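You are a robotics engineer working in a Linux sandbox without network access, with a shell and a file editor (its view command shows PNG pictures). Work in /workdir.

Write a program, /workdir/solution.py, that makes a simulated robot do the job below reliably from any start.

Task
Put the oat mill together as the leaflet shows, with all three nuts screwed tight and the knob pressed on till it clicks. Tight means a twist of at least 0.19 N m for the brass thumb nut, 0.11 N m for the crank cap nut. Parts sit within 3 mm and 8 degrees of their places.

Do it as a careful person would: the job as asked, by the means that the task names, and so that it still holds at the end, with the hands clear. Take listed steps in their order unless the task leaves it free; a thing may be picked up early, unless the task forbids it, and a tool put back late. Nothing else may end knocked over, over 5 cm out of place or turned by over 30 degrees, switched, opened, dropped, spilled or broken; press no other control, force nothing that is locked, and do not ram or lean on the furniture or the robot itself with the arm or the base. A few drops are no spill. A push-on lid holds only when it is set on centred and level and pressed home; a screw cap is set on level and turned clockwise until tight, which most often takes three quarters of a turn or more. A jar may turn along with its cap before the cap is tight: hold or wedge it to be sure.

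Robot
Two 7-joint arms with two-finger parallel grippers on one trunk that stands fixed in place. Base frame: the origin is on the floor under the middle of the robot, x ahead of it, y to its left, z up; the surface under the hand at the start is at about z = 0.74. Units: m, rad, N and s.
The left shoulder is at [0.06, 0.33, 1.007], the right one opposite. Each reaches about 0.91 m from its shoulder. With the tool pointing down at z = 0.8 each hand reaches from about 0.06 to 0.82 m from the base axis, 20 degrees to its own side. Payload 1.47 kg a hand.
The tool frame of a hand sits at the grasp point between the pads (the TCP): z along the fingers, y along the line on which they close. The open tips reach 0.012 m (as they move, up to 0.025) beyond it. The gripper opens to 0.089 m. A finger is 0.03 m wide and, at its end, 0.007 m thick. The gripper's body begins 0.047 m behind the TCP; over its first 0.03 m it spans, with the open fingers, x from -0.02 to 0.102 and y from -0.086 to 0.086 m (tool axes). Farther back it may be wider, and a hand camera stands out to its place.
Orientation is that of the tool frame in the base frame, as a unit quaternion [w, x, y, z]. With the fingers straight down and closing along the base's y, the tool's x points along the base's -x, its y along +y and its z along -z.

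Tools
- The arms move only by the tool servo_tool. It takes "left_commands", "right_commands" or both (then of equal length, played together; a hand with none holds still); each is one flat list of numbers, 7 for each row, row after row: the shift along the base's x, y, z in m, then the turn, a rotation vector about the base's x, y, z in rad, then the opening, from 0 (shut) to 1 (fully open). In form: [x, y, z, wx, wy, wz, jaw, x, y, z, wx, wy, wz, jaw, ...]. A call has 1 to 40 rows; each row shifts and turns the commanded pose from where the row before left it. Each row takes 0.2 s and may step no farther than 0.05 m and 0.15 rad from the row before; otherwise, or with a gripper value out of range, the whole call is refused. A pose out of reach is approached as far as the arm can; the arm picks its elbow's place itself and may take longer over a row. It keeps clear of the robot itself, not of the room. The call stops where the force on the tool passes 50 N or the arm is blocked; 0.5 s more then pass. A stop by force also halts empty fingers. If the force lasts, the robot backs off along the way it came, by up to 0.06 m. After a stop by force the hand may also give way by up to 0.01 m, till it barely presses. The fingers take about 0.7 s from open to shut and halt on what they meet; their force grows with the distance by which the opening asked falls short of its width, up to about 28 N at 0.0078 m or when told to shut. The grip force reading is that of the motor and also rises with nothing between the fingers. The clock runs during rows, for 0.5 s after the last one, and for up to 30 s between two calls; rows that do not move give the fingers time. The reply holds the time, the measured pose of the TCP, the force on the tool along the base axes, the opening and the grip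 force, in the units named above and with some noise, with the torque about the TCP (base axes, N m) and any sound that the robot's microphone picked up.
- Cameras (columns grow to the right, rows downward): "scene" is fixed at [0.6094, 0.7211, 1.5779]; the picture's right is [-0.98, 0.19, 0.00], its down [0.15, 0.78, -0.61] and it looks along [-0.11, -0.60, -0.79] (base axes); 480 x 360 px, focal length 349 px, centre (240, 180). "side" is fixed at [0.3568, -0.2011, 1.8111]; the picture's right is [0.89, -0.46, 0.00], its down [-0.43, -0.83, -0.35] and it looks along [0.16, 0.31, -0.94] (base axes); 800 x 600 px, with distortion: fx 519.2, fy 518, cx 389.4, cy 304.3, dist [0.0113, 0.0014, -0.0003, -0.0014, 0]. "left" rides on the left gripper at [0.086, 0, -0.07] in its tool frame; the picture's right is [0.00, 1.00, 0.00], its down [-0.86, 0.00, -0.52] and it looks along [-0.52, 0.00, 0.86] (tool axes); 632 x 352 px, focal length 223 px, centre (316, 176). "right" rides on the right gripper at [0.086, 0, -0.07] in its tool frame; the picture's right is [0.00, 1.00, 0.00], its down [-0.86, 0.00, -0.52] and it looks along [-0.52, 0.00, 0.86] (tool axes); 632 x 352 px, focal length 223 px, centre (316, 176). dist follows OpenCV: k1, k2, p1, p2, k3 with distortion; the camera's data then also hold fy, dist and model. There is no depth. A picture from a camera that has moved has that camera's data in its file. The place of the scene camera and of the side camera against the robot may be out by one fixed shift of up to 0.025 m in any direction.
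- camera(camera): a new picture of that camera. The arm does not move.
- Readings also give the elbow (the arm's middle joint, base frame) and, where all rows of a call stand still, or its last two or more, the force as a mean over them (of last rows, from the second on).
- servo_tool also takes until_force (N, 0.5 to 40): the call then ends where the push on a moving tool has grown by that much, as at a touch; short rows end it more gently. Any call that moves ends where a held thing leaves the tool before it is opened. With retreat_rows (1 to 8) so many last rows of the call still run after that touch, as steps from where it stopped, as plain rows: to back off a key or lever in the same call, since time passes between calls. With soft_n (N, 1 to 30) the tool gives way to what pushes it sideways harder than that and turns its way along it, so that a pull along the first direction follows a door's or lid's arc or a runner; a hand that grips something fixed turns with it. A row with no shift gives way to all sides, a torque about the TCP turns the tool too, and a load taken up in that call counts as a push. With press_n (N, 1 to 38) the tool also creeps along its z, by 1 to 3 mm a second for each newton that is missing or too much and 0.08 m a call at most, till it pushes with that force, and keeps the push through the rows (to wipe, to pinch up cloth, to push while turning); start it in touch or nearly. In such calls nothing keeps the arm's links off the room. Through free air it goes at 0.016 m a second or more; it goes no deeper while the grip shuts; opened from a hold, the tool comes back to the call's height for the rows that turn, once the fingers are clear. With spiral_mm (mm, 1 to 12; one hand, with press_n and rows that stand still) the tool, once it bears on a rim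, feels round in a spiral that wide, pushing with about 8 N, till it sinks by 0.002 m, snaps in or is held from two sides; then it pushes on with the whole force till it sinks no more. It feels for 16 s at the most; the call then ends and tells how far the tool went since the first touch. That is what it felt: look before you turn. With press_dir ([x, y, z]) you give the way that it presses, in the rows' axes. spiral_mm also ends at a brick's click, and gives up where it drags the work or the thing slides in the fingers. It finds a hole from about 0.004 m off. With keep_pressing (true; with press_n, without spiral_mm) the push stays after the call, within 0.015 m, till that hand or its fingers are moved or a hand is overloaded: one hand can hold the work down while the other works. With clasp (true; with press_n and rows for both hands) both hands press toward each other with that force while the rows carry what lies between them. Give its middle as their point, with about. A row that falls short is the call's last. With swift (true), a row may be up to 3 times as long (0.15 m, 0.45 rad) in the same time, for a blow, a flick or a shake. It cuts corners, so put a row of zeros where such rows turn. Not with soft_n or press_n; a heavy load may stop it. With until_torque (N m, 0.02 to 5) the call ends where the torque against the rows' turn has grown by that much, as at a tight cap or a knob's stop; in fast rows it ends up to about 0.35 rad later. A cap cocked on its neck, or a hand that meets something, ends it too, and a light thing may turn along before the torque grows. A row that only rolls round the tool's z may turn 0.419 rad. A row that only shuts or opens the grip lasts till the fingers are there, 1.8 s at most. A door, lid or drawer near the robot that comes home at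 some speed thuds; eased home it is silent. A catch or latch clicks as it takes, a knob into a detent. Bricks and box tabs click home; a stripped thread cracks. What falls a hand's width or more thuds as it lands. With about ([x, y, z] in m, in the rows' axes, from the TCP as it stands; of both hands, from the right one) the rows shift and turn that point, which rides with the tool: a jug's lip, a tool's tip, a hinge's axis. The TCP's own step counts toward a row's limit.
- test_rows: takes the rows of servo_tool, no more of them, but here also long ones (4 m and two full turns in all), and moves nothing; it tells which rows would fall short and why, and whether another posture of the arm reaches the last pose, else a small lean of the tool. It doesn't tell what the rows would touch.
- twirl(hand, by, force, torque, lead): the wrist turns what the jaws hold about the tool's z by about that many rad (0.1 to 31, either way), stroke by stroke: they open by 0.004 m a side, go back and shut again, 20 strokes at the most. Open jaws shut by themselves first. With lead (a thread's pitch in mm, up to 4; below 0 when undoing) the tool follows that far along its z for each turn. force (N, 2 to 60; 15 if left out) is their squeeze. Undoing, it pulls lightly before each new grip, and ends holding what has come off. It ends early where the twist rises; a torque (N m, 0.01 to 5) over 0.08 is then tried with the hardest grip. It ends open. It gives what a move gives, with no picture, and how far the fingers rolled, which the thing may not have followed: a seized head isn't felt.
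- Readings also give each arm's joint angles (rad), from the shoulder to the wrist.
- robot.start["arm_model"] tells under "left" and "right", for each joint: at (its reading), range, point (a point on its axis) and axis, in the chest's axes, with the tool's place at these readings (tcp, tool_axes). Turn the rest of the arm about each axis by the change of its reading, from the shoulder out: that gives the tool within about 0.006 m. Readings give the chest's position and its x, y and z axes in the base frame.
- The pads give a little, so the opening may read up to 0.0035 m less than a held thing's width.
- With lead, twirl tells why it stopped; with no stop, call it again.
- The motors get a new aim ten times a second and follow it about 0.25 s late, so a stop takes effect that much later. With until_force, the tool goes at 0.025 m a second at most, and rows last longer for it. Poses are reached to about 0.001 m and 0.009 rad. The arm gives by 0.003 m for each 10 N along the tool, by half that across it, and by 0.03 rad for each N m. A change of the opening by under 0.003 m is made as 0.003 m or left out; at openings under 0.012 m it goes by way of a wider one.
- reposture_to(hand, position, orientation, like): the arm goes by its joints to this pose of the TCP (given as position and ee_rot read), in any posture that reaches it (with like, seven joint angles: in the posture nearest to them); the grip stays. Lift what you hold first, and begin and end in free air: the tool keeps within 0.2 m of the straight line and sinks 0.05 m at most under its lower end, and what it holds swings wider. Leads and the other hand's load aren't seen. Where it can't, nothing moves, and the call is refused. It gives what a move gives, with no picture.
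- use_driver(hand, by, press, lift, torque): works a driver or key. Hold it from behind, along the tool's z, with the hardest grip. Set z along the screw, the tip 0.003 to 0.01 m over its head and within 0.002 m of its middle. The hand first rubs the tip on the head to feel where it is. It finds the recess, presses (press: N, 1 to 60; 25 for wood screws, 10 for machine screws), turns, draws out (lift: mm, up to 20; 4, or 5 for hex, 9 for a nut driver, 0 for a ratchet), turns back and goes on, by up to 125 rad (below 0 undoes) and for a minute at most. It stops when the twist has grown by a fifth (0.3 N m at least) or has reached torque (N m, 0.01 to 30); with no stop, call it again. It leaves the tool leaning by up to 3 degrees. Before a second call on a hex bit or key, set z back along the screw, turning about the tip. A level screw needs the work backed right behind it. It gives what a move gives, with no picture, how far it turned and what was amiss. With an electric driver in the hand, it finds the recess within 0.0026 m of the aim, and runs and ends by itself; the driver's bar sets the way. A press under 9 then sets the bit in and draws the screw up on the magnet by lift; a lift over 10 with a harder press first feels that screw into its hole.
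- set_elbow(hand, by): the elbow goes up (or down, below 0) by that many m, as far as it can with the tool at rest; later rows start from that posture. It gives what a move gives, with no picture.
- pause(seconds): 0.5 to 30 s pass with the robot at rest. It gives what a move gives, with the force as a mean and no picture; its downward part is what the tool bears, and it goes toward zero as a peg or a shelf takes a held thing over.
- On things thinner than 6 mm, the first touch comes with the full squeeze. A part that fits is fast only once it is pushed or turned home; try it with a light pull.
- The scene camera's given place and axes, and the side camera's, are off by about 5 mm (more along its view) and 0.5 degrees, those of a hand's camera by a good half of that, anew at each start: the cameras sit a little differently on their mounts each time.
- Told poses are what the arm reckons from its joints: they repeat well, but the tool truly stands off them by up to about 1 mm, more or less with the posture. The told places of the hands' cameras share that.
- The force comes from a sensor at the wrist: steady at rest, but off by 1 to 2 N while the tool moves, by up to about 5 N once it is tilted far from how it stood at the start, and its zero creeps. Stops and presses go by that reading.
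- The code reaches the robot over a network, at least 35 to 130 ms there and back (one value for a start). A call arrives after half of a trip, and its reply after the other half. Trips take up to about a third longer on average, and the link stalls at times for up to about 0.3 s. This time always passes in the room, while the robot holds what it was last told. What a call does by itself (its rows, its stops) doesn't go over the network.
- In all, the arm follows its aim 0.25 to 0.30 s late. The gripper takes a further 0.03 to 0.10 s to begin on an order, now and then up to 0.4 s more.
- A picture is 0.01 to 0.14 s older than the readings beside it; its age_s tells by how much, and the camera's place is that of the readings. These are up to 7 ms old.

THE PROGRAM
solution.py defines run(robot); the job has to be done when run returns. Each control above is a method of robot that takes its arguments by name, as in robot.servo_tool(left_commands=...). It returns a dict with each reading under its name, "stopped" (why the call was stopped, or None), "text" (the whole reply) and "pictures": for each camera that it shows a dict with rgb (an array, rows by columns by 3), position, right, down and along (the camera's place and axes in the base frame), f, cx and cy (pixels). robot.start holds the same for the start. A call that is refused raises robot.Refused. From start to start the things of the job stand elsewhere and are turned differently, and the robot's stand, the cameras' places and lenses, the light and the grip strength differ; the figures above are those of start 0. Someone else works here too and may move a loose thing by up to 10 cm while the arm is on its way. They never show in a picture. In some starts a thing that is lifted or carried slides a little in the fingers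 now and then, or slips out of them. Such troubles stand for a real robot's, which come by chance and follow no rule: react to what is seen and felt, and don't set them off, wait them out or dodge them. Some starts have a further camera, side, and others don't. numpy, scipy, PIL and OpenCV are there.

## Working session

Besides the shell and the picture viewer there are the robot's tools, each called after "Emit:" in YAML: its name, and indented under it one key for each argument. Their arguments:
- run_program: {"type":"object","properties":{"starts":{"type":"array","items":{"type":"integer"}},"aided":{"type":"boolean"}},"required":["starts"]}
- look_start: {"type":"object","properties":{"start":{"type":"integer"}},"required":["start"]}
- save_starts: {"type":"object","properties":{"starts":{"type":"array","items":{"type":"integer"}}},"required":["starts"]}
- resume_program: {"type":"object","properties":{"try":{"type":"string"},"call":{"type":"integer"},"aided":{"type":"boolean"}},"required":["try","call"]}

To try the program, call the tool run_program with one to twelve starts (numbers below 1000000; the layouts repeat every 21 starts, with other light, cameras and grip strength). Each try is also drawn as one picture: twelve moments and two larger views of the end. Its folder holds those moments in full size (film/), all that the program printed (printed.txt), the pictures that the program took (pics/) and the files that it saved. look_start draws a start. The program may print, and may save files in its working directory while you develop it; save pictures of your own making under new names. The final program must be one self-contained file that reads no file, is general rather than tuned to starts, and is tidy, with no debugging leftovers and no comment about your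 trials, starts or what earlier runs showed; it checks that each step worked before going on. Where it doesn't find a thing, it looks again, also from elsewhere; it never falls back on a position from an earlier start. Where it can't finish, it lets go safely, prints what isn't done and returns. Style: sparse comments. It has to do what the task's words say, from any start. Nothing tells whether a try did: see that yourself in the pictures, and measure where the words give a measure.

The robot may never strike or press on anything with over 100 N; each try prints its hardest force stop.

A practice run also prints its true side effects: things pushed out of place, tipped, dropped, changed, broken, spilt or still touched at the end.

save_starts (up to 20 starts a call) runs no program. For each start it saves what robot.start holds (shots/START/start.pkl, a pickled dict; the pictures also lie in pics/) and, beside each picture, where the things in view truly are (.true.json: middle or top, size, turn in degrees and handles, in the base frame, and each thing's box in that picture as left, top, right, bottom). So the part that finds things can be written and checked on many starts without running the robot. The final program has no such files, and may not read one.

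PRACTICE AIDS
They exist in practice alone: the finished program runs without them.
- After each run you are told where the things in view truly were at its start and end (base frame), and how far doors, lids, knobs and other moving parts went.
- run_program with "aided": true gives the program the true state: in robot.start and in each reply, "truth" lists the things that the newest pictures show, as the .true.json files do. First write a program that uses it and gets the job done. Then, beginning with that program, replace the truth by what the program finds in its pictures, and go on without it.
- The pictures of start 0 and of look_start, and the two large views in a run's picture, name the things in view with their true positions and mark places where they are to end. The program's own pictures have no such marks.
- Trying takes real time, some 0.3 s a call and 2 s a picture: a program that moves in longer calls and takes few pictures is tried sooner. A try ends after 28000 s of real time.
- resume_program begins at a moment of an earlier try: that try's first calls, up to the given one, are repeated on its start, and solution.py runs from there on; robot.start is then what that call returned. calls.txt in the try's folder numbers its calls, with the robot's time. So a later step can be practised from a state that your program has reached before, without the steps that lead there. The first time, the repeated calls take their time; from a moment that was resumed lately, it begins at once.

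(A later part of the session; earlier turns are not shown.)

View /workdir/v/a.png

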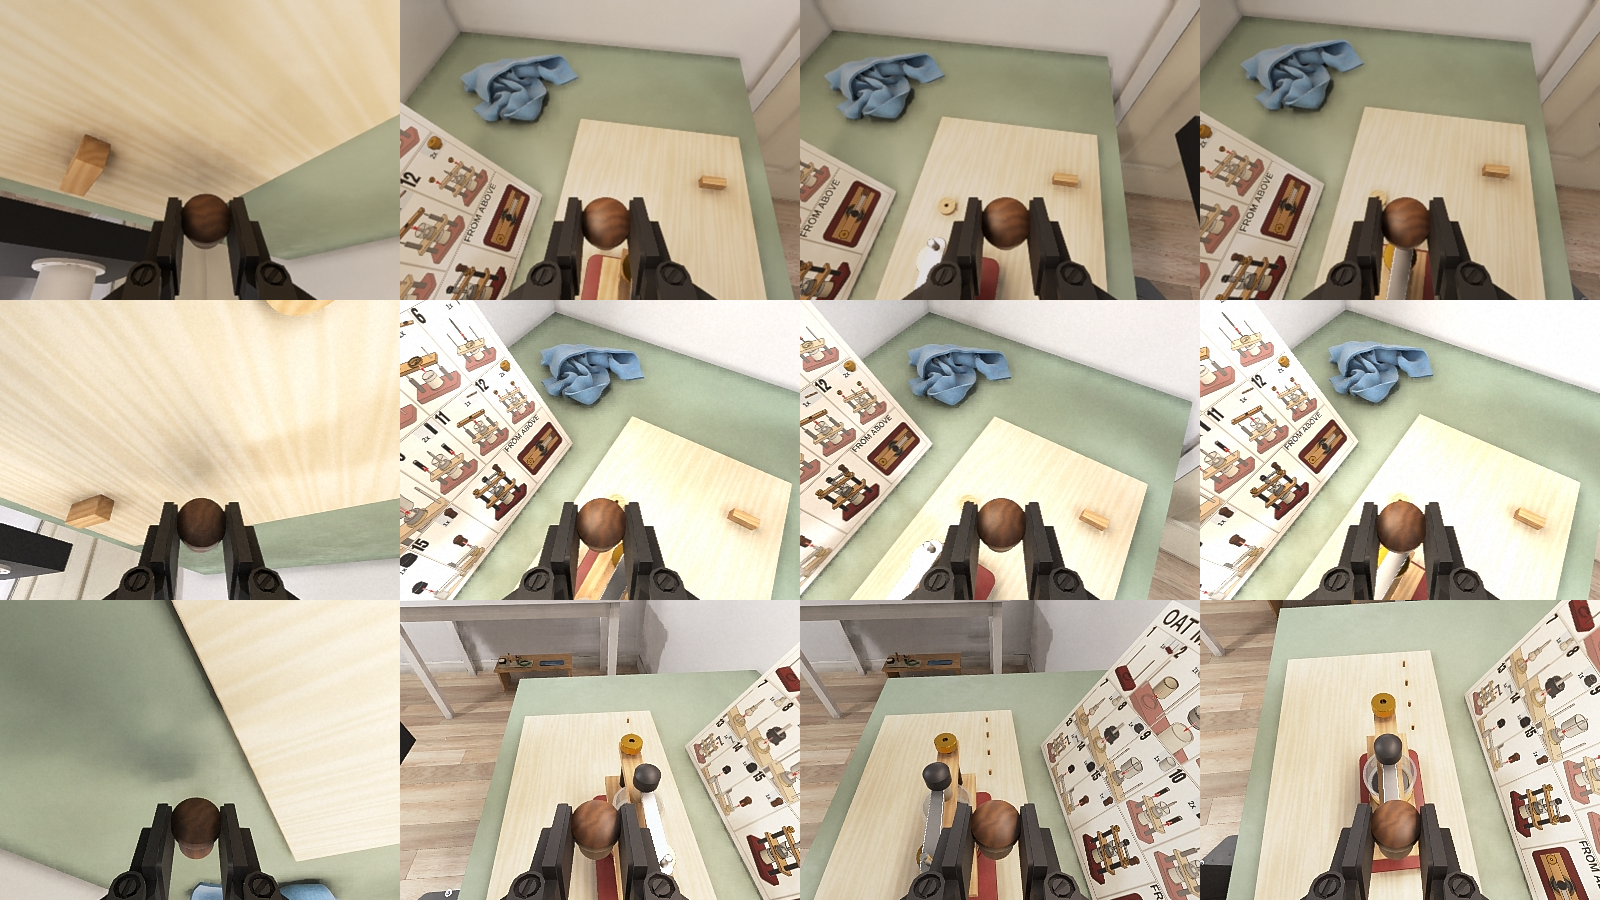

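```bash
cd /workdir; ls; wc -l src/*; cat mk.sh
```

```text
__pycache__
dev
mk.sh
pics
runs
shots
solution.py
src
start0
v
   124 src/10_geometry.py
    60 src/15_hand.py
   219 src/20_shapes.py
   220 src/30_view.py
    67 src/35_calibrate.py
    56 src/40_kin.py
   156 src/41_arm.py
   179 src/50_bench.py
   249 src/60_find.py
   194 src/70_plan.py
   305 src/80_job.py
   421 src/90_mill.py
  2250 total
#!/bin/sh
# usage: mk.sh [dev files]  -> solution.py
cd /workdir; cat src/*.py > solution.py; for f in "$@"; do echo >> solution.py; cat dev/$f.py >> solution.py; done; python -m py_compile solution.py
```

View /workdir/v/a.png

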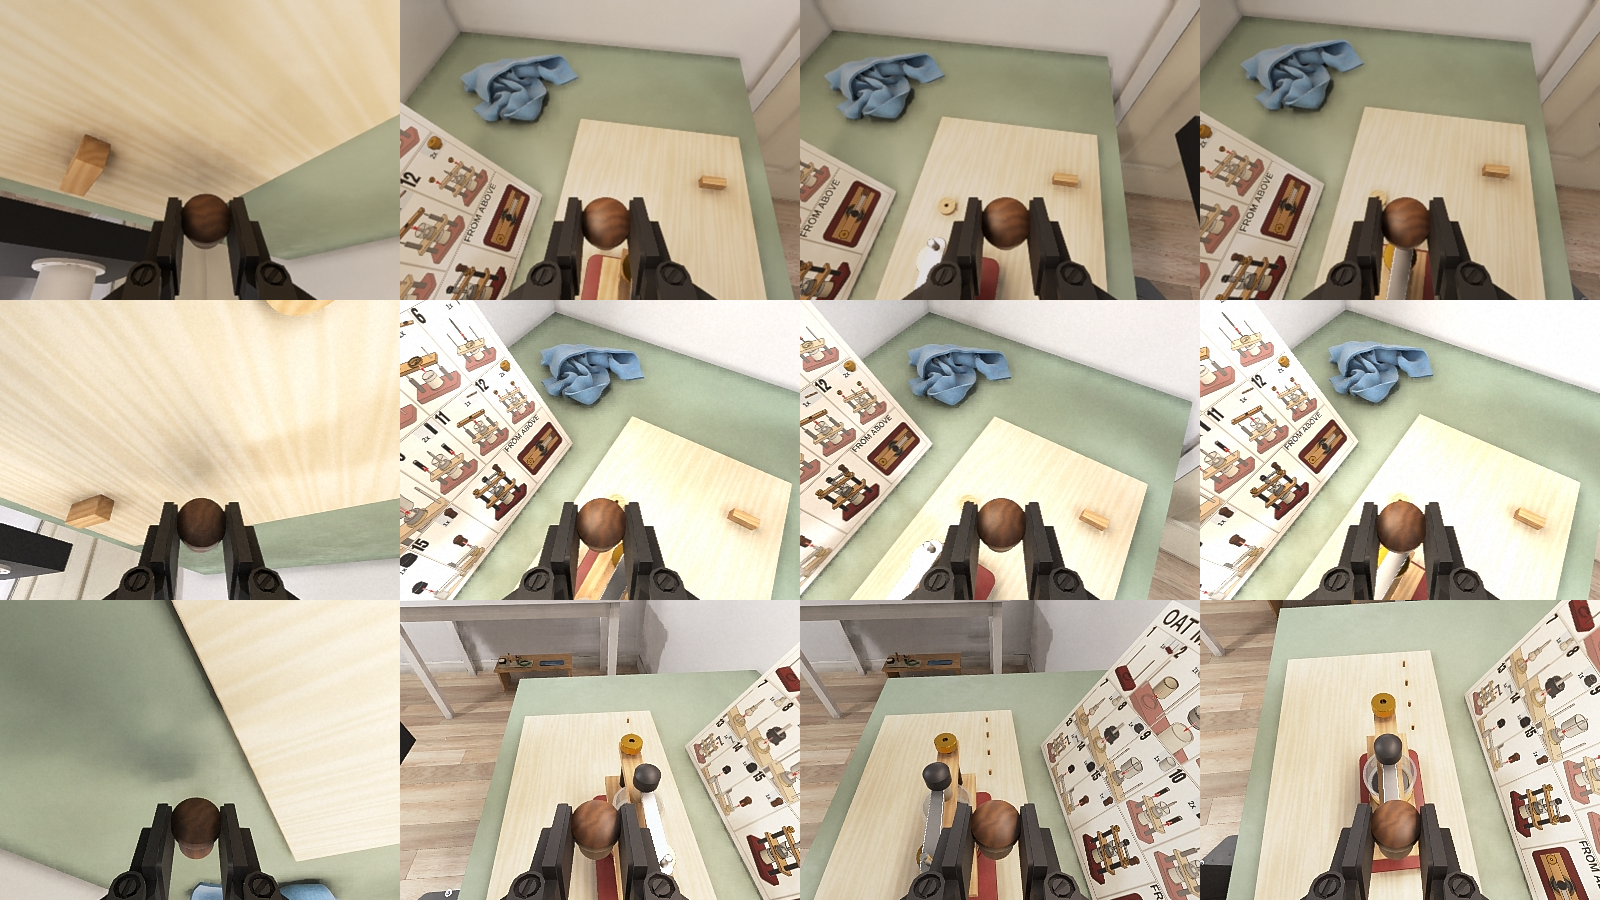

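```bash
cd /workdir; cat src/90_mill*
```

```text
# The mill

Step = collections.namedtuple("Step", "shape x seat lips torque", defaults=(None,))
Step.__doc__ = "A part's place in the mill (mm), and the heights at which it meets other parts on its way down."

LEFT_ROD, BOTH_RODS, RIGHT_ROD = ((thread, 168) for thread in THREADS.values())
AXLE_TOP, HEX_TOP = (AXLE, 189), (AXLE, 178)
LEAFLET = [Step(CUP, 0, 20, [(BASE, 23)]),
           Step(SIEVE, 0, 51, [(CUP, 57)]),
           Step(POST, -ROD_X, 20, [LEFT_ROD]),
           Step(POST, ROD_X, 20, [RIGHT_ROD]),
           Step(DECK, 0, 76, [BOTH_RODS]),
           Step(AXLE, 0, 76, [(DECK, 88)]),
           Step(CONE, 0, 91, [AXLE_TOP, HEX_TOP]),
           Step(RING, 0, 88, [AXLE_TOP, (DECK, 96)]),
           Step(HOPPER, 0, 96, [AXLE_TOP, (RING, 110)]),
           Step(POST, -ROD_X, 88, [LEFT_ROD]),
           Step(POST, ROD_X, 88, [RIGHT_ROD]),
           Step(BRIDGE, 0, 144, [AXLE_TOP, HEX_TOP, BOTH_RODS]),
           Step(NUT, -ROD_X, 156, [LEFT_ROD], 0.19),
           Step(NUT, ROD_X, 156, [RIGHT_ROD], 0.19),
           Step(CRANK, 0, 156, [AXLE_TOP, HEX_TOP]),
           Step(CAP, 0, 180, [(CRANK, 189)], 0.11),
           Step(KNOB, PIN_X, 180, [(CRANK, 195)])]
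THREAD, PITCH = 6.4, 1
SLOW, BRISK = 1.6, 5
TORQUE_RESERVE = 1.45
LOOSENESS = {AXLE: leeway((1, 1, 0.3), (1, 1, 0.3)), CRANK: leeway((2, 2, 0.3), (1, 1, 5)),
             **dict.fromkeys(THREADS.values(), leeway((0.7, 0.7, 0.5), (0.02, 0.02, 0.2)))}
SIDE_GIVE = 0.15 * MM
SIDE_PLAY = 0.55 * MM
TWIST_PLAY = {CONE: 7 * DEG, CRANK: 7 * DEG, RING: 2 * DEG, DECK: 0.5 * DEG, BRIDGE: 0.5 * DEG}


class Groping:
    """The odds of where a hole lies against where it was seen, as sideways shifts and a twist in units of the play."""

    def __init__(self, shape, seen, ledge):
        self.seen, self.ledge = frame(seen[:3, 3], spin(bearing(seen[:3, 0]))), ledge
        self.play = np.array([SIDE_PLAY, SIDE_PLAY, TWIST_PLAY.get(shape, 1)])
        steps = np.arange(-6, 6.1, 0.5)
        self.guesses = np.array(list(itertools.product(steps, steps, steps[3:-3] if shape in TWIST_PLAY else [0])))
        self.odds = np.exp(-norm(self.guesses * [0.8, 0.8, 0.4 if shape in (CONE, CRANK) else 1.2]))
        self.heights, self.distances = [], []

    def away_from(self, pose):
        return self.guesses - np.r_[(pose - self.seen)[:2, 3], rotvec(pose @ inv(self.seen))[2]] / self.play

    def note_push(self, pose, push):
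        self.odds *= np.exp(np.clip(norm(push) - 0.7, 0, 1.3) * np.tanh(self.away_from(pose) @ unit(push)))

    def note_catch(self, pose):
        away = norm(self.away_from(pose))
        self.heights.append(pose[2, 3])
        self.distances.append(SIDE_PLAY * away)
        self.odds *= 1 - 0.97 * np.exp(-(away / 1.3) ** 4)

    def chamfer_hint(self):
        """How much likelier each guess is if a chamfer explains the heights at which the part caught."""
        depths = np.mean(self.heights) - self.heights
        expected = (2.5 * MM - np.array(self.distances)).clip(0, 1.8 * MM)
        expected -= expected.mean(0)
        gain = (depths @ expected - (expected ** 2).sum(0) / 2) / (0.4 * MM) ** 2
        return 1 + np.exp(gain / max(1, gain.max() / 8))

    def next_try(self, z):
        guess = self.guesses[np.argmax(self.odds * self.chamfer_hint())]
        self.odds *= 1 - 0.5 * np.exp(-norm(self.guesses - guess) ** 4)
        x, y, twist = guess * self.play
        return frame((self.seen[0, 3] + x, self.seen[1, 3] + y, z), spin(twist) @ self.seen)


class Job(Hands):
    def __init__(self, robot):
        super().__init__(robot, [step.shape for step in LEAFLET])
        self.done = 0

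    def mate(self, shape):
        return next(thing for thing in (self.bench.base, *self.bench.threads, *self.bench.fitted) if thing.shape is shape)

    def place_at(self, step, lip, height):
        """Pose of the part at this height in the mill when it is in line with the lip."""
        base, mate = self.bench.base.pose, self.mate(lip[0]).pose
        spot = apply(mate, [step.x * MM, 0, base[2, 3] + lip[1] * MM - mate[2, 3]])
        yaw = bearing(base[:3, 0])
        if lip[0] is not AXLE or step.shape in (CONE, CRANK):
            yaw += wrap(bearing(mate[:3, 0]) - yaw, lip[0].period or 1e-6)
        return frame(np.r_[spot[:2], base[2, 3] + height * MM], spin(yaw))

    def resting(self, step):
        """Height at which the part comes to rest without being turned."""
        return step.seat + THREAD * bool(step.torque)

    def site(self, step, without=None):
        height = self.resting(step)
        return Site(self.bench, self.place_at(step, step.lips[-1], height), (step.lips[0][1] + 12 - height) * MM, without)

    def height(self, thing):
        """Height of the thing's foot in the mill; of a slat, that of its higher hole."""
        return (thing.pose[2, 3] - self.bench.base.pose[2, 3]) / MM + ROD_X * abs(thing.pose[2, 0]) * (thing.shape in SLATS)

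    def locate_mill(self, views):
        """Shifts the base and all that is fitted to where the pictures show them; returns whether it was far."""
        base, fitted = self.bench.base, self.bench.fitted

        def fit(T):
            T = refine(BASE, T, views, leeway((3, 3, 1), (0.02, 0.02, 2)), others=fitted, pivot=0 * EZ)
            return agreement(BASE, T, views, fitted), T

        match, T = fit(base.pose)
        if match < 0.5:
            spots = lattice(base.centre - 0.12, base.centre + 0.12, CELL).reshape(-1, 3) + base.centre * EZ
            _, guess = max(scan(BASE, spin(np.arange(-45, 46, 3) * DEG) @ base.pose, spots, views), key=by_rating)
            _, T = max((max(match + 0.15, 0.35), T), fit(guess), key=by_rating)
        far = not is_near(T, base.pose, 6 * MM)
        change = frame(np.r_[T[:2, 3], base.pose[2, 3]], spin(bearing(T[:3, 0]))) @ inv(base.pose)
        for thing in (base, *self.bench.threads, *fitted):
            thing.pose = change @ thing.pose
        return far

    def locate(self, thing, views):
        shape, others = thing.shape, self.bench.around(thing)
        if thing in self.bench.threads:
            thing.pose, others = self.bench.base.pose, self.bench.fitted
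        if shape is CRANK:
            thing.pose = max(thing.pose @ spin(np.arange(-60, 61, 1.5) * DEG), key=lambda T: agreement(shape, T, views, others))
        stiffness = LOOSENESS.get(shape, leeway((2, 2, 0.02), (0.02, 0.02, 1)))
        thing.pose = refine(shape, thing.pose, views, stiffness, (3, 2, 1.5, 1, 1), others, pivot=0 * EZ)

    def fetch(self, step):
        for _ in range(4):
            if not any(thing.shape is step.shape for thing in self.bench.loose):
                self.look_everywhere()
            if not any(thing.shape is step.shape for thing in self.bench.loose):
                raise Trouble(f"the {step.shape.name} is nowhere to be seen")
            plan, thing, pose, site = plan_fetch(self.bench, self.arms, step.shape, functools.partial(self.site, step))
            if plan.arm is None:
                self.look_again(thing)
                raise Trouble(f"the {step.shape.name} cannot be taken as it lies")
            thing.pose = pose
            self.pick(thing, plan)
            if site is None:
                return plan.arm
            self.set_down(plan.arm, [site])
        raise Trouble(f"no good hold on the {step.shape.name}")

    def lower(self, arm, height, pace):
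        """Lowers the held part, first easing it if it binds; returns whether it met something."""
        binds = norm(arm.side_push) > 2
        if binds:
            arm.move(shifted(arm.aim, SIDE_GIVE * arm.side_push), rest=0)
        drop = self.height(arm.load) - height
        stopped = drop > 1 and arm.move(shifted(arm.aim, -drop * MM * EZ), step=pace * MM, rest=3, until_force=8 if binds else 4 + pace / 2)
        return stopped or arm.push[2] > 1.2 + 0.4 * norm(arm.push[:2])

    def sink(self, arm, seen, height, enough, pace, patience=40):
        """Lowers the held part along the axis of the pose seen; where it catches too high, feels for the way on."""
        shape, groping = arm.held.shape, None
        while groping and self.lower(arm, max(height, groping.ledge - 3), SLOW) or self.lower(arm, height, pace):
            if shape in SLATS or enough < self.height(arm.load) < (groping.ledge - 3 if groping else np.inf):
                self.check_load(arm, arm.look())
            ledge = self.height(arm.load)
            if ledge < enough:
                return
            if not patience:
                raise Stuck(f"the {shape.name} does not go in")
            if not groping or ledge < groping.ledge - 3:
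                groping = Groping(shape, frame(seen[:3, 3], arm.load.pose) if groping else seen, ledge)
            groping.note_catch(arm.load.pose)
            groping.note_push(arm.load.pose, arm.side_push)
            target = groping.next_try(self.bench.base.pose[2, 3] + (ledge + 2) * MM)
            lag = (arm.aim - arm.pose)[:3, 3] * [1, 1, 0] + SIDE_GIVE * arm.side_push
            arm.settle(shifted(target @ inv(arm.held.pose), lag), 0, until_force=10)
            groping.note_push(arm.load.pose, arm.side_push)
            patience -= 1

    def insert(self, arm, step):
        turn, resting = self.best_turn(arm, self.site(step)), self.resting(step)

        def tool(lip, height):
            return self.place_at(step, lip, height) @ turn @ inv(arm.held.pose)

        first = step.lips[0]
        views = self.side_views(arm, tool(first, first[1] + 20))
        if views:
            self.check_load(arm, views[-1])
            if self.locate_mill(views):
                raise Trouble("the mill has been moved")
        self.travel(arm, tool(first, first[1] + 12))
        arm.rest()
        arm.tare = arm.force
        for lip, below in zip(step.lips, [lip[1] + 3 for lip in step.lips[1:]] + [resting + 3]):
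            self.sink(arm, arm.load.pose, lip[1] + 12, lip[1] + 14, BRISK)
            if lip is not HEX_TOP:
                views.append(arm.look())
                self.check_load(arm, views[-1])
                self.locate(self.mate(lip[0]), views)
                arm.settle(tool(lip, self.height(arm.load)))
            through = max(lip[1] - 14.5, below)
            self.sink(arm, self.place_at(step, lip, through) @ turn, through, through + 1.5, SLOW)
        inside = through < step.lips[-1][1] - 3.5
        try:
            self.sink(arm, arm.load.pose, resting + 8, resting + 10, BRISK)
            self.sink(arm, arm.load.pose, resting - 6, resting + (1.5 if step.shape is CAP else 2.2), SLOW, 6 if inside else 40)
        except Stuck:
            if inside and self.height(arm.load) < resting + 11:
                arm.lost = self.let_go(arm)
            raise
        if step.shape is CRANK:
            self.straighten(arm, arm.load.pose)
        yaw = spin(bearing(self.let_go(arm).pose[:3, 0]))
        self.add_to_mill(Thing(step.shape, frame(self.place_at(step, step.lips[-1], resting)[:3, 3], yaw)))
        self.confirm(arm, arm.look())

    def add_to_mill(self, thing):
        self.bench.fitted.append(thing)
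        if thing.shape is CONE:
            self.mate(AXLE).pose = frame(self.mate(AXLE).pose[:3, 3], thing.pose)

    def confirm(self, arm, view):
        thing = self.bench.fitted[-1]
        if self.is_gone(thing, [view]) and self.is_gone(thing, self.views_round(thing.centre)):
            arm.lost = self.bench.fitted.pop()
            raise Trouble(f"the {thing.shape.name} did not stay in its place")

    def straighten(self, arm, crank):
        """Turns the crank, held at this pose, in line with the bridge and returns its new pose."""
        askew = wrap(bearing(self.bench.base.pose[:3, 0]) - bearing(crank[:3, 0])) * EZ
        before = arm.pose
        if norm(askew) > 2 * DEG:
            arm.move(turned(arm.aim, askew, crank[:3, 3]), step=3 * MM, until_force=6)
        return arm.pose @ inv(before) @ crank

    def steady_crank(self, arm, wrench):
        """Takes the crank by its pin, from outside the room that the other hand needs for turning."""
        crank = self.mate(CRANK)
        rims = [(norm(abs(box[:, :2]).max(0)) + 0.015) * way + z * EZ for box in hand_boxes(CAP.grip.width + RELEASE)
                for z in np.arange(*box[:, 2], 0.01) for way in heading(circle(5))]
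        site = Site(self.bench, crank.pose, 0.01, crank, apply(shifted(wrench, -THREAD * MM * EZ), rims))
        plan = plan_grasp([arm], CRANK, PIN_GRIP, site, site)
        if plan.arm is None:
            raise Trouble("the crank cannot be held")
        arm.open(PIN_GRIP.width + plan.spread)
        self.travel(arm, crank.pose @ plan.grasp @ frame(-0.03 * EZ))
        self.locate(crank, [arm.look()])
        arm.steadying = True
        arm.move(crank.pose @ plan.grasp, step=4 * MM, until_force=5)
        arm.open(0)
        if not 1.5 * MM < arm.width < 9 * MM:
            raise Trouble("the fingers missed the crank's pin")
        crank.pose = self.straighten(arm, crank.pose)

    def release_crank(self):
        for arm, other in itertools.permutations(self.arms):
            if arm.steadying:
                self.park(other)
                arm.open(0.02)
                arm.move(arm.aim @ frame(-0.03 * EZ), step=8 * MM)
                arm.steadying = False

    def wrench(self, nut):
        """The arm and the grasp for turning the nut; at the end of its reach the hand has to lean a little."""
        grip, site = nut.shape.grip, Site(self.bench, nut.pose, 0.015, nut)
        tips = nut.pose[:3, 3] + (grip.low + 1.5) * MM * EZ
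        for tilt in np.arange(9) * DEG:
            for arm in self.arms[:1] if nut.shape is CAP else sorted(self.arms, key=lambda arm: norm(tips - arm.shoulder)):
                outward = bearing(tips - arm.shoulder)
                Ts = upright_tool(tips + fingertip(grip.width) * EZ, outward + circle(30))
                Ts = turned(Ts, tilt * heading(outward - np.pi / 2), nut.centre)
                with contextlib.suppress(Trouble):
                    return arm, inv(nut.pose) @ Ts[site.choose([arm], Ts, hand_boxes(grip.width + RELEASE))[1]]
        raise Trouble(f"the {nut.shape.name} is out of reach")

    def screw(self, step, nut):
        grip, (arm, grasp) = nut.shape.grip, self.wrench(nut)
        if nut.shape is CAP:
            self.steady_crank(next(other for other in self.arms if other is not arm), nut.pose @ grasp)
        arm.open(grip.width + 14 * MM)
        self.travel(arm, shifted(nut.pose @ grasp, 0.015 * EZ))
        views = [arm.look()]
        self.locate_mill(views)
        self.locate(nut, views)
        tight = False
        for _ in range(5):
            if not tight:
                arm.move(frame((nut.pose @ grasp)[:3, 3], arm.aim), step=3 * MM, until_force=5)
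                tight = "torque asked" in arm.call("twirl", hand=arm.side, by=25, lead=PITCH, torque=step.torque * TORQUE_RESERVE)
                arm.aim = arm.pose
                nut.pose = shifted(nut.pose, -min(PITCH * arm.rolled / (2 * np.pi), self.height(nut) - step.seat) * MM * EZ)
        arm.open(grip.width + 14 * MM)
        arm.move(shifted(arm.aim, 0.02 * EZ), step=8 * MM)
        view = arm.look()
        self.release_crank()
        if not tight or self.height(nut) > step.seat + 2:
            arm.lost = self.bench.fitted.pop()
            raise Trouble(f"the {nut.shape.name} is not screwed home")
        self.confirm(arm, view)

    def press(self, knob):
        """Presses the knob on with the shut fingers, harder and harder until it clicks."""
        top = apply(knob.pose, KNOB.height * EZ)
        Ts = np.concatenate([upright_tool(top, circle(15)) @ frame(R=rot(pitch * EY)) for pitch in (0, 0.15)]) @ frame(-fingertip(0) * EZ)
        arm, k = Site(self.bench, knob.pose, 0.04, knob).choose(self.arms, Ts, hand_boxes(0))
        self.travel(arm, shifted(Ts[k], 0.012 * EZ))
        arm.open(0)
        touched = arm.move(shifted(Ts[k], -6 * MM * EZ), step=1.2 * MM, until_force=3)
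        for force in (8, 14, 19, 24, 29, 34, 38, 38):
            if touched and not self.clicked():
                arm.rest(6, press_n=force, press_dir=[0, 0, -1])
        arm.move(shifted(arm.aim, 0.06 * EZ), step=8 * MM)
        arm.aim = arm.pose
        if not self.clicked():
            raise Trouble("the knob has not clicked")

    def square_crank(self, knob):
        """Shuts the fingers round the knob's proper place, which swings the crank in line with the bridge."""
        base, width = self.bench.base.pose, KNOB.grip.width
        place = apply(base, np.array([PIN_X, 0, self.height(knob)]) * MM)
        astray = abs((knob.centre - place) @ base[:3, 1])
        if astray > 2 * MM:
            Ts = upright_tool(place + (0.015 + fingertip(width)) * EZ, bearing(base[:3, 0]) + circle(180))
            Ts = np.concatenate([turned(Ts, -tilt * EY, place + 0.028 * EZ) for tilt in (0, 0.1)])
            opening = min(width + 2 * astray + 14 * MM, FULL_OPENING)
            arm, k = Site(self.bench, knob.pose, LIFT, knob).choose(self.arms, Ts, swept_boxes(width, opening))
            arm.open(opening)
            self.travel(arm, shifted(Ts[k], LIFT * EZ))
            if not arm.move(Ts[k], step=4 * MM, until_force=4):
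                arm.open(width - MM)
                arm.open(opening)
            arm.move(shifted(Ts[k], LIFT * EZ), step=8 * MM)

    def clicked(self):
        return any(sound in arm.heard for arm in self.arms for sound in ("snap", "click"))

    def find_on_mill(self, step, lost):
        """Whether a part that was lost on its way in has dropped to its seat or hangs above it."""
        shape, resting = step.shape, self.resting(step)
        seat = Thing(shape, self.place_at(step, step.lips[-1], resting))
        if norm((lost.pose - seat.pose)[:2, 3]) > 0.012:
            return False
        views, others = self.views_round(seat.centre), self.bench.around(seat, 0.15)
        rises = np.arange(step.seat - resting, step.lips[0][1] + 2 - resting)[:, None] * MM * EZ
        T = max(frame(seat.pose[:3, 3] + rises, lost.pose), key=lambda T: agreement(shape, T, views, others))
        thing = Thing(shape, refine(shape, aligned(shape, T, views, others), views, leeway(2, 5), others=others))
        if clearness(shape, thing.pose, views, others) < 0.65:
            return False
        if self.height(thing) < resting + 2.5 and lean(thing.pose) < 5 * DEG:
            self.add_to_mill(Thing(shape, frame(np.r_[seat.pose[:2, 3], thing.pose[2, 3]], spin(bearing(thing.pose[:3, 0])))))
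        else:
            self.bench.loose.append(thing)
        return True

    def recover(self):
        """Empties the hands and finds out what has become of a part that slipped or was dragged along."""
        fitted = self.bench.fitted
        self.release_crank()
        for arm in self.arms:
            if arm.held:
                self.put_aside(arm)
                if fitted and self.is_gone(fitted[-1], self.views_round(fitted[-1].centre)):
                    arm.lost, self.done = fitted.pop(), self.done - 1
            if arm.lost:
                lost, arm.lost = arm.lost, None
                if not self.find_on_mill(LEAFLET[self.done], lost):
                    self.follow_up(lost.centre)

    def fit_next(self):
        self.recover()
        step = LEAFLET[self.done]
        if len(self.bench.fitted) == self.done:
            arm = self.fetch(step)
            for each in self.arms:
                each.heard = ""
            self.insert(arm, step)
        if step.torque:
            self.screw(step, self.bench.fitted[-1])
        if step.shape is KNOB:
            self.press(self.bench.fitted[-1])
            with contextlib.suppress(Trouble):
                self.square_crank(self.bench.fitted[-1])
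        self.done += 1

    def assemble(self, count):
        while self.done < count:
            self.fit_next()

    def withdraw(self):
        self.release_crank()
        for arm in self.arms:
            if arm.held:
                with contextlib.suppress(Trouble):
                    self.put_aside(arm)
            if arm.held:
                arm.move(shifted(arm.aim, -0.4 * EZ), step=5 * MM, until_force=3)
                self.let_go(arm)
            self.park(arm)


def persist(action, tries):
    for _ in range(tries - 1):
        try:
            return action()
        except Trouble as trouble:
            print(f"Trying again: {trouble}.")
    return action()


def run(robot):
    job = Job(robot)
    try:
        persist(job.survey, 2)
        for count in range(1, len(LEAFLET) + 1):
            persist(functools.partial(job.assemble, count), 7)
        print("The mill is assembled.")
    except Trouble as trouble:
        print(f"Stopped: {trouble}. Not done: {', '.join(step.shape.name for step in LEAFLET[job.done:])}.")
    if job.bench:
        with contextlib.suppress(Trouble):
            persist(job.withdraw, 3)
```

```bash
cd /workdir; cat src/80_job*
```

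```text
# Handling parts

# Lookouts of the left hand: ahead of the mill and to its left (m); yaw, pitch and roll (degrees).
LOOKOUTS = [(-0.15, 0.4, 0, 0, 0), (-0.15, 0.26, 150, 0, 0), (-0.15, 0.13, -80, 0, -20), (-0.15, 0, -150, 0, 0),
            (-0.08, 0.03, -150, -22, 0), (-0.05, 0, -90, 20, 0), (0, 0.02, -30, 0, 0), (-0.03, 0.04, 80, 0, 20),
            (-0.08, 0.1, 150, -22, 0), (0, 0.16, 90, 20, 0), (0, 0.3, 150, 0, 0), (0, 0.4, 80, 0, 0), (0, 0.36, -80, 0, 0)]
SWERVES = [EZ, *(EZ + 0.5 * heading(circle(45) + np.pi))]


def lookouts(arm, mill, height):
    for ahead, aside, yaw, pitch, roll in LOOKOUTS:
        p = np.array([mill[0] + ahead, mill[1] + arm.sign * aside, height])
        T = upright_tool(p, bearing(p - arm.shoulder) + arm.sign * yaw * DEG)
        yield arm.drawn_in(T @ frame(R=rot(np.array([arm.sign * roll, pitch, 0]) * DEG)))


def is_short(A, B):
    return is_near(A, B, 0.12) and norm(rotvec(A @ inv(B))) < 0.1


def fit_load(arm, shape, T, view, shift, pitch):
    stiffness = leeway(shift, (0.1, pitch, 0.1 if arm.grip.flat else 2), upright_axes(T))
    return refine(shape, T, [view], stiffness, (2, 1.5, 1, 1), pivot=apply(inv(T), 0.017 * EZ))


def slide(shape, A, B):
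    return norm(apply(A - B, shape.hull)).mean()


def seek_load(arm, model, before, view, least, reach=1.0, rolls=(0,)):
    """Where the picture shows the held part in the fingers, if it clearly is not where it was before."""
    shape = arm.held.shape

    def merit(T):
        return agreement(model, T, [view]) - 5 * slide(shape, T, before)

    shifts = lattice(*reach * np.array([(-0.02, -0.016), (0.02, 0.028)]), 0.8 * MM).reshape(-1, 3)[:, [0, 2, 1]]
    pitches = reach * np.arange(-8, 9) * min(1.2 * MM / shape.radius, 3 * DEG)
    turns = [frame(R=rot(pitch * EY)) @ before @ spin(roll * DEG) for pitch in pitches for roll in rolls]
    guesses = sorted(scan(model, turns, apply(before, shape.centre) + shifts, [view]), key=by_rating)[-4:]
    after = max((fit_load(arm, model, T, view, (2, 0.05, 2), 3) for _, T in guesses), key=merit)
    return after if merit(after) > max(merit(before) + 0.1, least) else before


class Hands:
    """Moves both arms about the bench, looks for things, takes them and sets them down."""

    def __init__(self, robot, parts):
        self.robot, self.parts = robot, parts
        self.arms = [Arm(robot, side) for side in ("left", "right")]
        self.bench = None
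        self.sightings = []

    def route(self, arm, goal):
        """Clear ways up from the arm's start and from its goal, so high that it can swing across between their tops."""
        boxes = arm.boxes()
        points = np.concatenate([self.bench.obstacles()] + [other.skin() for other in self.arms if other is not arm])
        tree = cKDTree(points)

        def gaps(Ts, enough):
            return np.minimum(self.bench.gaps(Ts, boxes, points, enough), arm.forearm_gaps(Ts, tree) + 0.01)

        def clear(path, margin):
            return gaps(path, max(margin, 0) + MM).min() >= margin

        ends = np.array([arm.aim, goal])
        if is_short(*ends) and clear(line(*ends, 0.01), 7 * MM):
            return ends[:, None]
        for margin, slack in ((25 * MM, 2 * MM), (10 * MM, 3 * MM), (10 * MM, 10 * MM)):
            up, down = ways = [arm.aim], [goal]
            for height in np.arange(ends[:, 2, 3].min(), self.bench.table + 0.42, 0.025):
                for way, least in zip(ways, gaps(ends, 5 * MM) - slack):
                    rise = height - way[-1][2, 3]
                    steps = (arm.drawn_in(shifted(way[-1], rise * swerve)) for swerve in SWERVES if rise > MM)
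                    way += itertools.islice((T for T in steps if clear(line(way[-1], T, 0.01), least)), 1)
                if arm.reaches(down[-1][None])[0] and clear(arm.sweep(up[-1], down[-1]), margin):
                    return ways
        raise Refusal("there is no clear way for the hand")

    def with_room(self, arm, T):
        """T, raised and drawn in as far as it takes for the hand to stand free; None if that does not help."""
        Ts = np.array([arm.drawn_in(shifted(T, rise * EZ)) for rise in np.arange(0, 0.25, 0.015)])
        points = self.bench.obstacles()
        free = arm.reaches(Ts) & (self.bench.gaps(Ts, arm.boxes(), points, 0.012) > 0.01) & (arm.forearm_gaps(Ts, cKDTree(points)) > 0)
        return Ts[np.argmax(free)] if free.any() else None

    def travel(self, arm, goal):
        for other in self.arms:
            if other is not arm and goal is not arm.parking and not other.steadying:
                self.park(other)

        def check(stopped):
            if stopped:
                raise Trouble("the arm was stopped on its way")

        for _ in range(3):
            up, down = self.route(arm, goal)
            if len(up) == 1:
                break
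            check(arm.follow(polyline(up, 0.03)[1:]))
        if not is_short(arm.aim, down[-1]):
            check(arm.reposture(down[-1]))
        if not is_near(arm.aim, goal, 0.3 * MM):
            check(arm.follow([*polyline([arm.aim, *down[::-1]], 0.03)[1:], goal]))

    def park(self, arm):
        if not is_near(arm.pose, arm.parking, 0.02):
            self.travel(arm, arm.parking)

    def views_from(self, arm, poses):
        views = []
        for T in poses:
            T = self.with_room(arm, T)
            if T is not None:
                with contextlib.suppress(Refusal):
                    self.travel(arm, T)
                    views.append(arm.look())
        return views

    def side_views(self, arm, T):
        return self.views_from(arm, [T @ frame(side * EY) for side in (-0.05, 0.05)])

    def views_round(self, point):
        """Pictures of the point from all sides; an overexposed camera gets help from the other hand's."""
        views = []
        for arm in sorted(self.arms, key=lambda arm: norm(arm.shoulder - point)):
            arm.open(FULL_OPENING)
            yaws = bearing(point - arm.shoulder) + np.array([-150, -90, -30, 30, 90, 150]) * DEG
            views += self.views_from(arm, upright_tool(point + 0.04 * heading(yaws) + 0.12 * EZ, yaws))
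            if views and not arm.camera.dazzled:
                break
        return views

    def missing(self):
        known = self.bench.loose + self.bench.fitted + [arm.held for arm in self.arms if arm.held]
        return list((collections.Counter(self.parts) - collections.Counter(thing.shape for thing in known)).elements())

    def survey(self):
        for arm in self.arms:
            with contextlib.suppress(Refusal):
                arm.call("set_elbow", hand=arm.side, by=0.1)
            arm.reposture(arm.parking)
        mill = spot_base([*self.robot.start["pictures"].values(), self.robot.camera(camera="scene")["pictures"]["scene"]])
        views, cloud = [], []
        for arm in self.arms:
            own = []
            for T in lookouts(arm, MIDDLE_OF_REACH if mill is None else mill, TABLE_HEIGHT + 0.28):
                with contextlib.suppress(Trouble):
                    arm.reposture(T)
                    arm.rest(1)
                    own.append(arm.look())
            arm.reposture(arm.parking)
            cloud.append(calibrate(own))
            views += own
        mill = spot_base([view.picture for view in views])
        if mill is None:
            raise Trouble("the mill's base is not in sight")
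        self.bench = Bench(views, np.concatenate(cloud), mill)
        search = Search(self.bench, views)
        self.sightings = search.find(self.parts)
        self.follow_up()
        self.bench.scenery = np.r_[self.bench.scenery, search.strangers()]

    def is_gone(self, thing, views):
        """Whether the pictures show the thing's place well enough to tell that it is no longer there."""
        shape, others = thing.shape, self.bench.around(thing, 0.15)
        views = [view for view in views if norm(view.eye - thing.centre) < 0.45
                 and len(view.edges(shape, thing.pose, others)[0]) > 0.5 * len(shape.edges(apply(inv(thing.pose), view.eye))[0])]
        if not views:
            return False
        T = refine(shape, thing.pose, views, leeway((1, 1, 0.3), 0.5), (2, 1.5, 1), others)
        return clearness(shape, T, views, others) < 0.5 or not is_near(T, thing.pose, 6 * MM)

    def take_stock(self, views, focus=None):
        gone = [thing for thing in self.bench.loose if self.is_gone(thing, views)]
        self.bench.loose = [thing for thing in self.bench.loose if thing not in gone]
        self.sightings += [Sighting(0.5, thing) for thing in gone]
        if self.missing() and views:
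            self.sightings += Search(self.bench, views, focus).find(self.missing())

    def follow_up(self, point=None):
        """Looks closely at the point, and then wherever a missing part may have been sighted."""
        visited, tries = [], collections.Counter()
        while True:
            if point is not None:
                visited.append(np.r_[point[:2], self.bench.table])
                self.take_stock(self.views_round(visited[-1]), visited[-1])
            self.sightings = [Sighting(rating, thing) for rating, thing in self.sightings
                              if thing.shape in self.missing() and tries[thing.shape] < 3 + self.parts.count(thing.shape)
                              and all(norm((thing.centre - spot)[:2]) > 0.04 for spot in visited)]
            if not self.sightings:
                return
            thing = max(self.sightings, key=by_rating).thing
            tries[thing.shape] += 1
            point = thing.centre

    def look_again(self, thing):
        self.bench.loose.remove(thing)
        self.follow_up(thing.centre)

    def look_everywhere(self):
        views = []
        for arm in self.arms:
            arm.open(FULL_OPENING)
            middle = self.bench.base.centre + np.random.uniform(-0.04, 0.04, 3)
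            views += self.views_from(arm, lookouts(arm, middle, self.bench.table + 0.26))
        self.take_stock(views)
        self.follow_up()

    def pick(self, thing, plan):
        arm, shape, bench = plan.arm, thing.shape, self.bench
        level = lean(thing.pose) < 0.5 * DEG and shape is not CRANK
        stiffness = leeway((5, 5, 0.1), (0.1, 0.1, 3)) if level else leeway((4, 4, 0.7), 3)
        before = self.with_room(arm, thing.pose @ plan.grasp @ frame(-0.06 * EZ))
        if before is None:
            raise Trouble(f"there is no room over the {shape.name}")
        arm.open(FULL_OPENING if not level else plan.grip.width + plan.spread)
        views = [] if level else self.side_views(arm, before)
        arm.open(plan.grip.width + plan.spread)
        self.travel(arm, before)
        views.append(arm.look())
        for other in bench.loose:
            if norm(other.centre - thing.centre) < 0.15 and self.is_gone(other, views):
                self.look_again(other)
                raise Trouble(f"the {other.shape.name} has been moved")
        others = bench.around(thing)
        thing.pose = refine(shape, thing.pose, views, stiffness, others=others)
        grasp = thing.pose @ plan.grasp
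        arm.move(grasp @ frame(-0.04 * EZ), rest=0)
        blocked = arm.move(grasp, step=4 * MM, until_force=6)
        if not blocked:
            views.append(arm.look())
            if shape is CONE:
                thing.pose = aligned(shape, thing.pose, views, others)
            thing.pose = refine(shape, thing.pose, views, stiffness, (2, 1.5, 1, 1), others)
            arm.open(0)
        if blocked or abs(arm.width + MM - plan.grip.width) > 3.5 * MM:
            arm.open(plan.grip.width + plan.spread)
            arm.move(grasp @ frame(-0.04 * EZ), step=8 * MM)
            bench.failed_grasps.append(grasp)
            self.look_again(thing)
            raise Trouble(f"the fingers missed the {shape.name}")
        bench.loose.remove(thing)
        arm.held, arm.grip = Thing(shape, squared(plan.grip, inv(arm.pose) @ thing.pose)), plan.grip
        width, view = arm.width, arm.look().from_tool()
        arm.held.pose = fit_load(arm, shape, arm.held.pose, view, (0.3, 0.5, 0.2), 0.2 if level else 1)
        arm.tracing = Tracing(shape, arm.held.pose, view)
        arm.move(shifted(grasp, LIFT * EZ), step=6 * MM)
        slid = self.check_load(arm, arm.look())
        if (slid > MM and purchase(plan.grip, inv(arm.held.pose @ plan.grip.frame)) < 3) or arm.width < width - 2 * MM:
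            arm.move(grasp, step=2 * MM, until_force=3)
            self.let_go(arm)
            arm.lost = thing
            raise Trouble(f"the {shape.name} slid in the fingers")

    def check_load(self, arm, view):
        """Corrects where the part sits in the fingers and returns how far it has slid."""
        shape, tracing, view = arm.held.shape, arm.tracing, view.from_tool()
        before = fit_load(arm, tracing, arm.held.pose, view, (0.3, 0.05, 0.1), 0.2)
        after = seek_load(arm, tracing, before, view, 0.55 * tracing.at_best)
        if agreement(tracing, after, [view]) < 0.3 * tracing.at_best:
            after = seek_load(arm, shape, before, view, 0.7 * LOOKS[shape].edges, 0.2, range(-20, 40, 10) if shape is CONE else [0])
            if after is not before:
                arm.tracing = Tracing(shape, after, view)
        arm.held.pose = after
        return slide(shape, before, after)

    def best_turn(self, arm, site, rise=0.0):
        """The turn about its own axis with which the held part is best left at the site."""
        options = spin(circle(arm.held.shape.period / DEG or 5))
        boxes = swept_boxes(arm.grip.width, arm.grip.width + RELEASE)
        return options[site.choose([arm], shifted(site.pose, rise * EZ) @ options @ inv(arm.held.pose), boxes)[1]]

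    def let_go(self, arm):
        thing, arm.held = arm.load, None
        arm.open(arm.grip.width + RELEASE)
        arm.move(shifted(arm.aim, LIFT * EZ), step=8 * MM)
        return thing

    def set_down(self, arm, sites):
        for site in sites:
            with contextlib.suppress(Trouble):
                pose = site.pose @ self.best_turn(arm, site, 3 * MM)
                break
        else:
            raise Trouble(f"there is no place for the {arm.held.shape.name}")
        self.travel(arm, shifted(pose, 0.02 * EZ) @ inv(arm.held.pose))
        self.check_load(arm, arm.look())
        arm.move(shifted(pose, -4 * MM * EZ) @ inv(arm.held.pose), step=1.5 * MM, until_force=3)
        thing = self.let_go(arm)
        if lean(thing.pose) < 5 * DEG:
            self.bench.loose.append(Thing(thing.shape, self.bench.levelled(thing.shape, thing.pose)))
        else:
            self.follow_up(thing.centre)

    def put_aside(self, arm):
        bench, shape = self.bench, arm.held.shape
        holder = [Site(bench, bench.fixtures[0].pose, LIFT)] * (shape is AXLE)
        choices = [rests(shape, *way) for way in ((0, 0), (90, 0), (90, 10))[shape is AXLE:1 if shape.long else 3]]
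        R = arm.load.pose[:3, :3]
        choices += [spin(circle(60)) @ frame(R=rot(share * swing(R[:, 2], EZ)) @ R) for share in (0.7, 0)]
        self.set_down(arm, itertools.chain(holder, (site for ways in choices for spot in bench.free_spots(shape, 5)
                                                    for site in resting_sites(bench, arm.held, spot, ways))))
```

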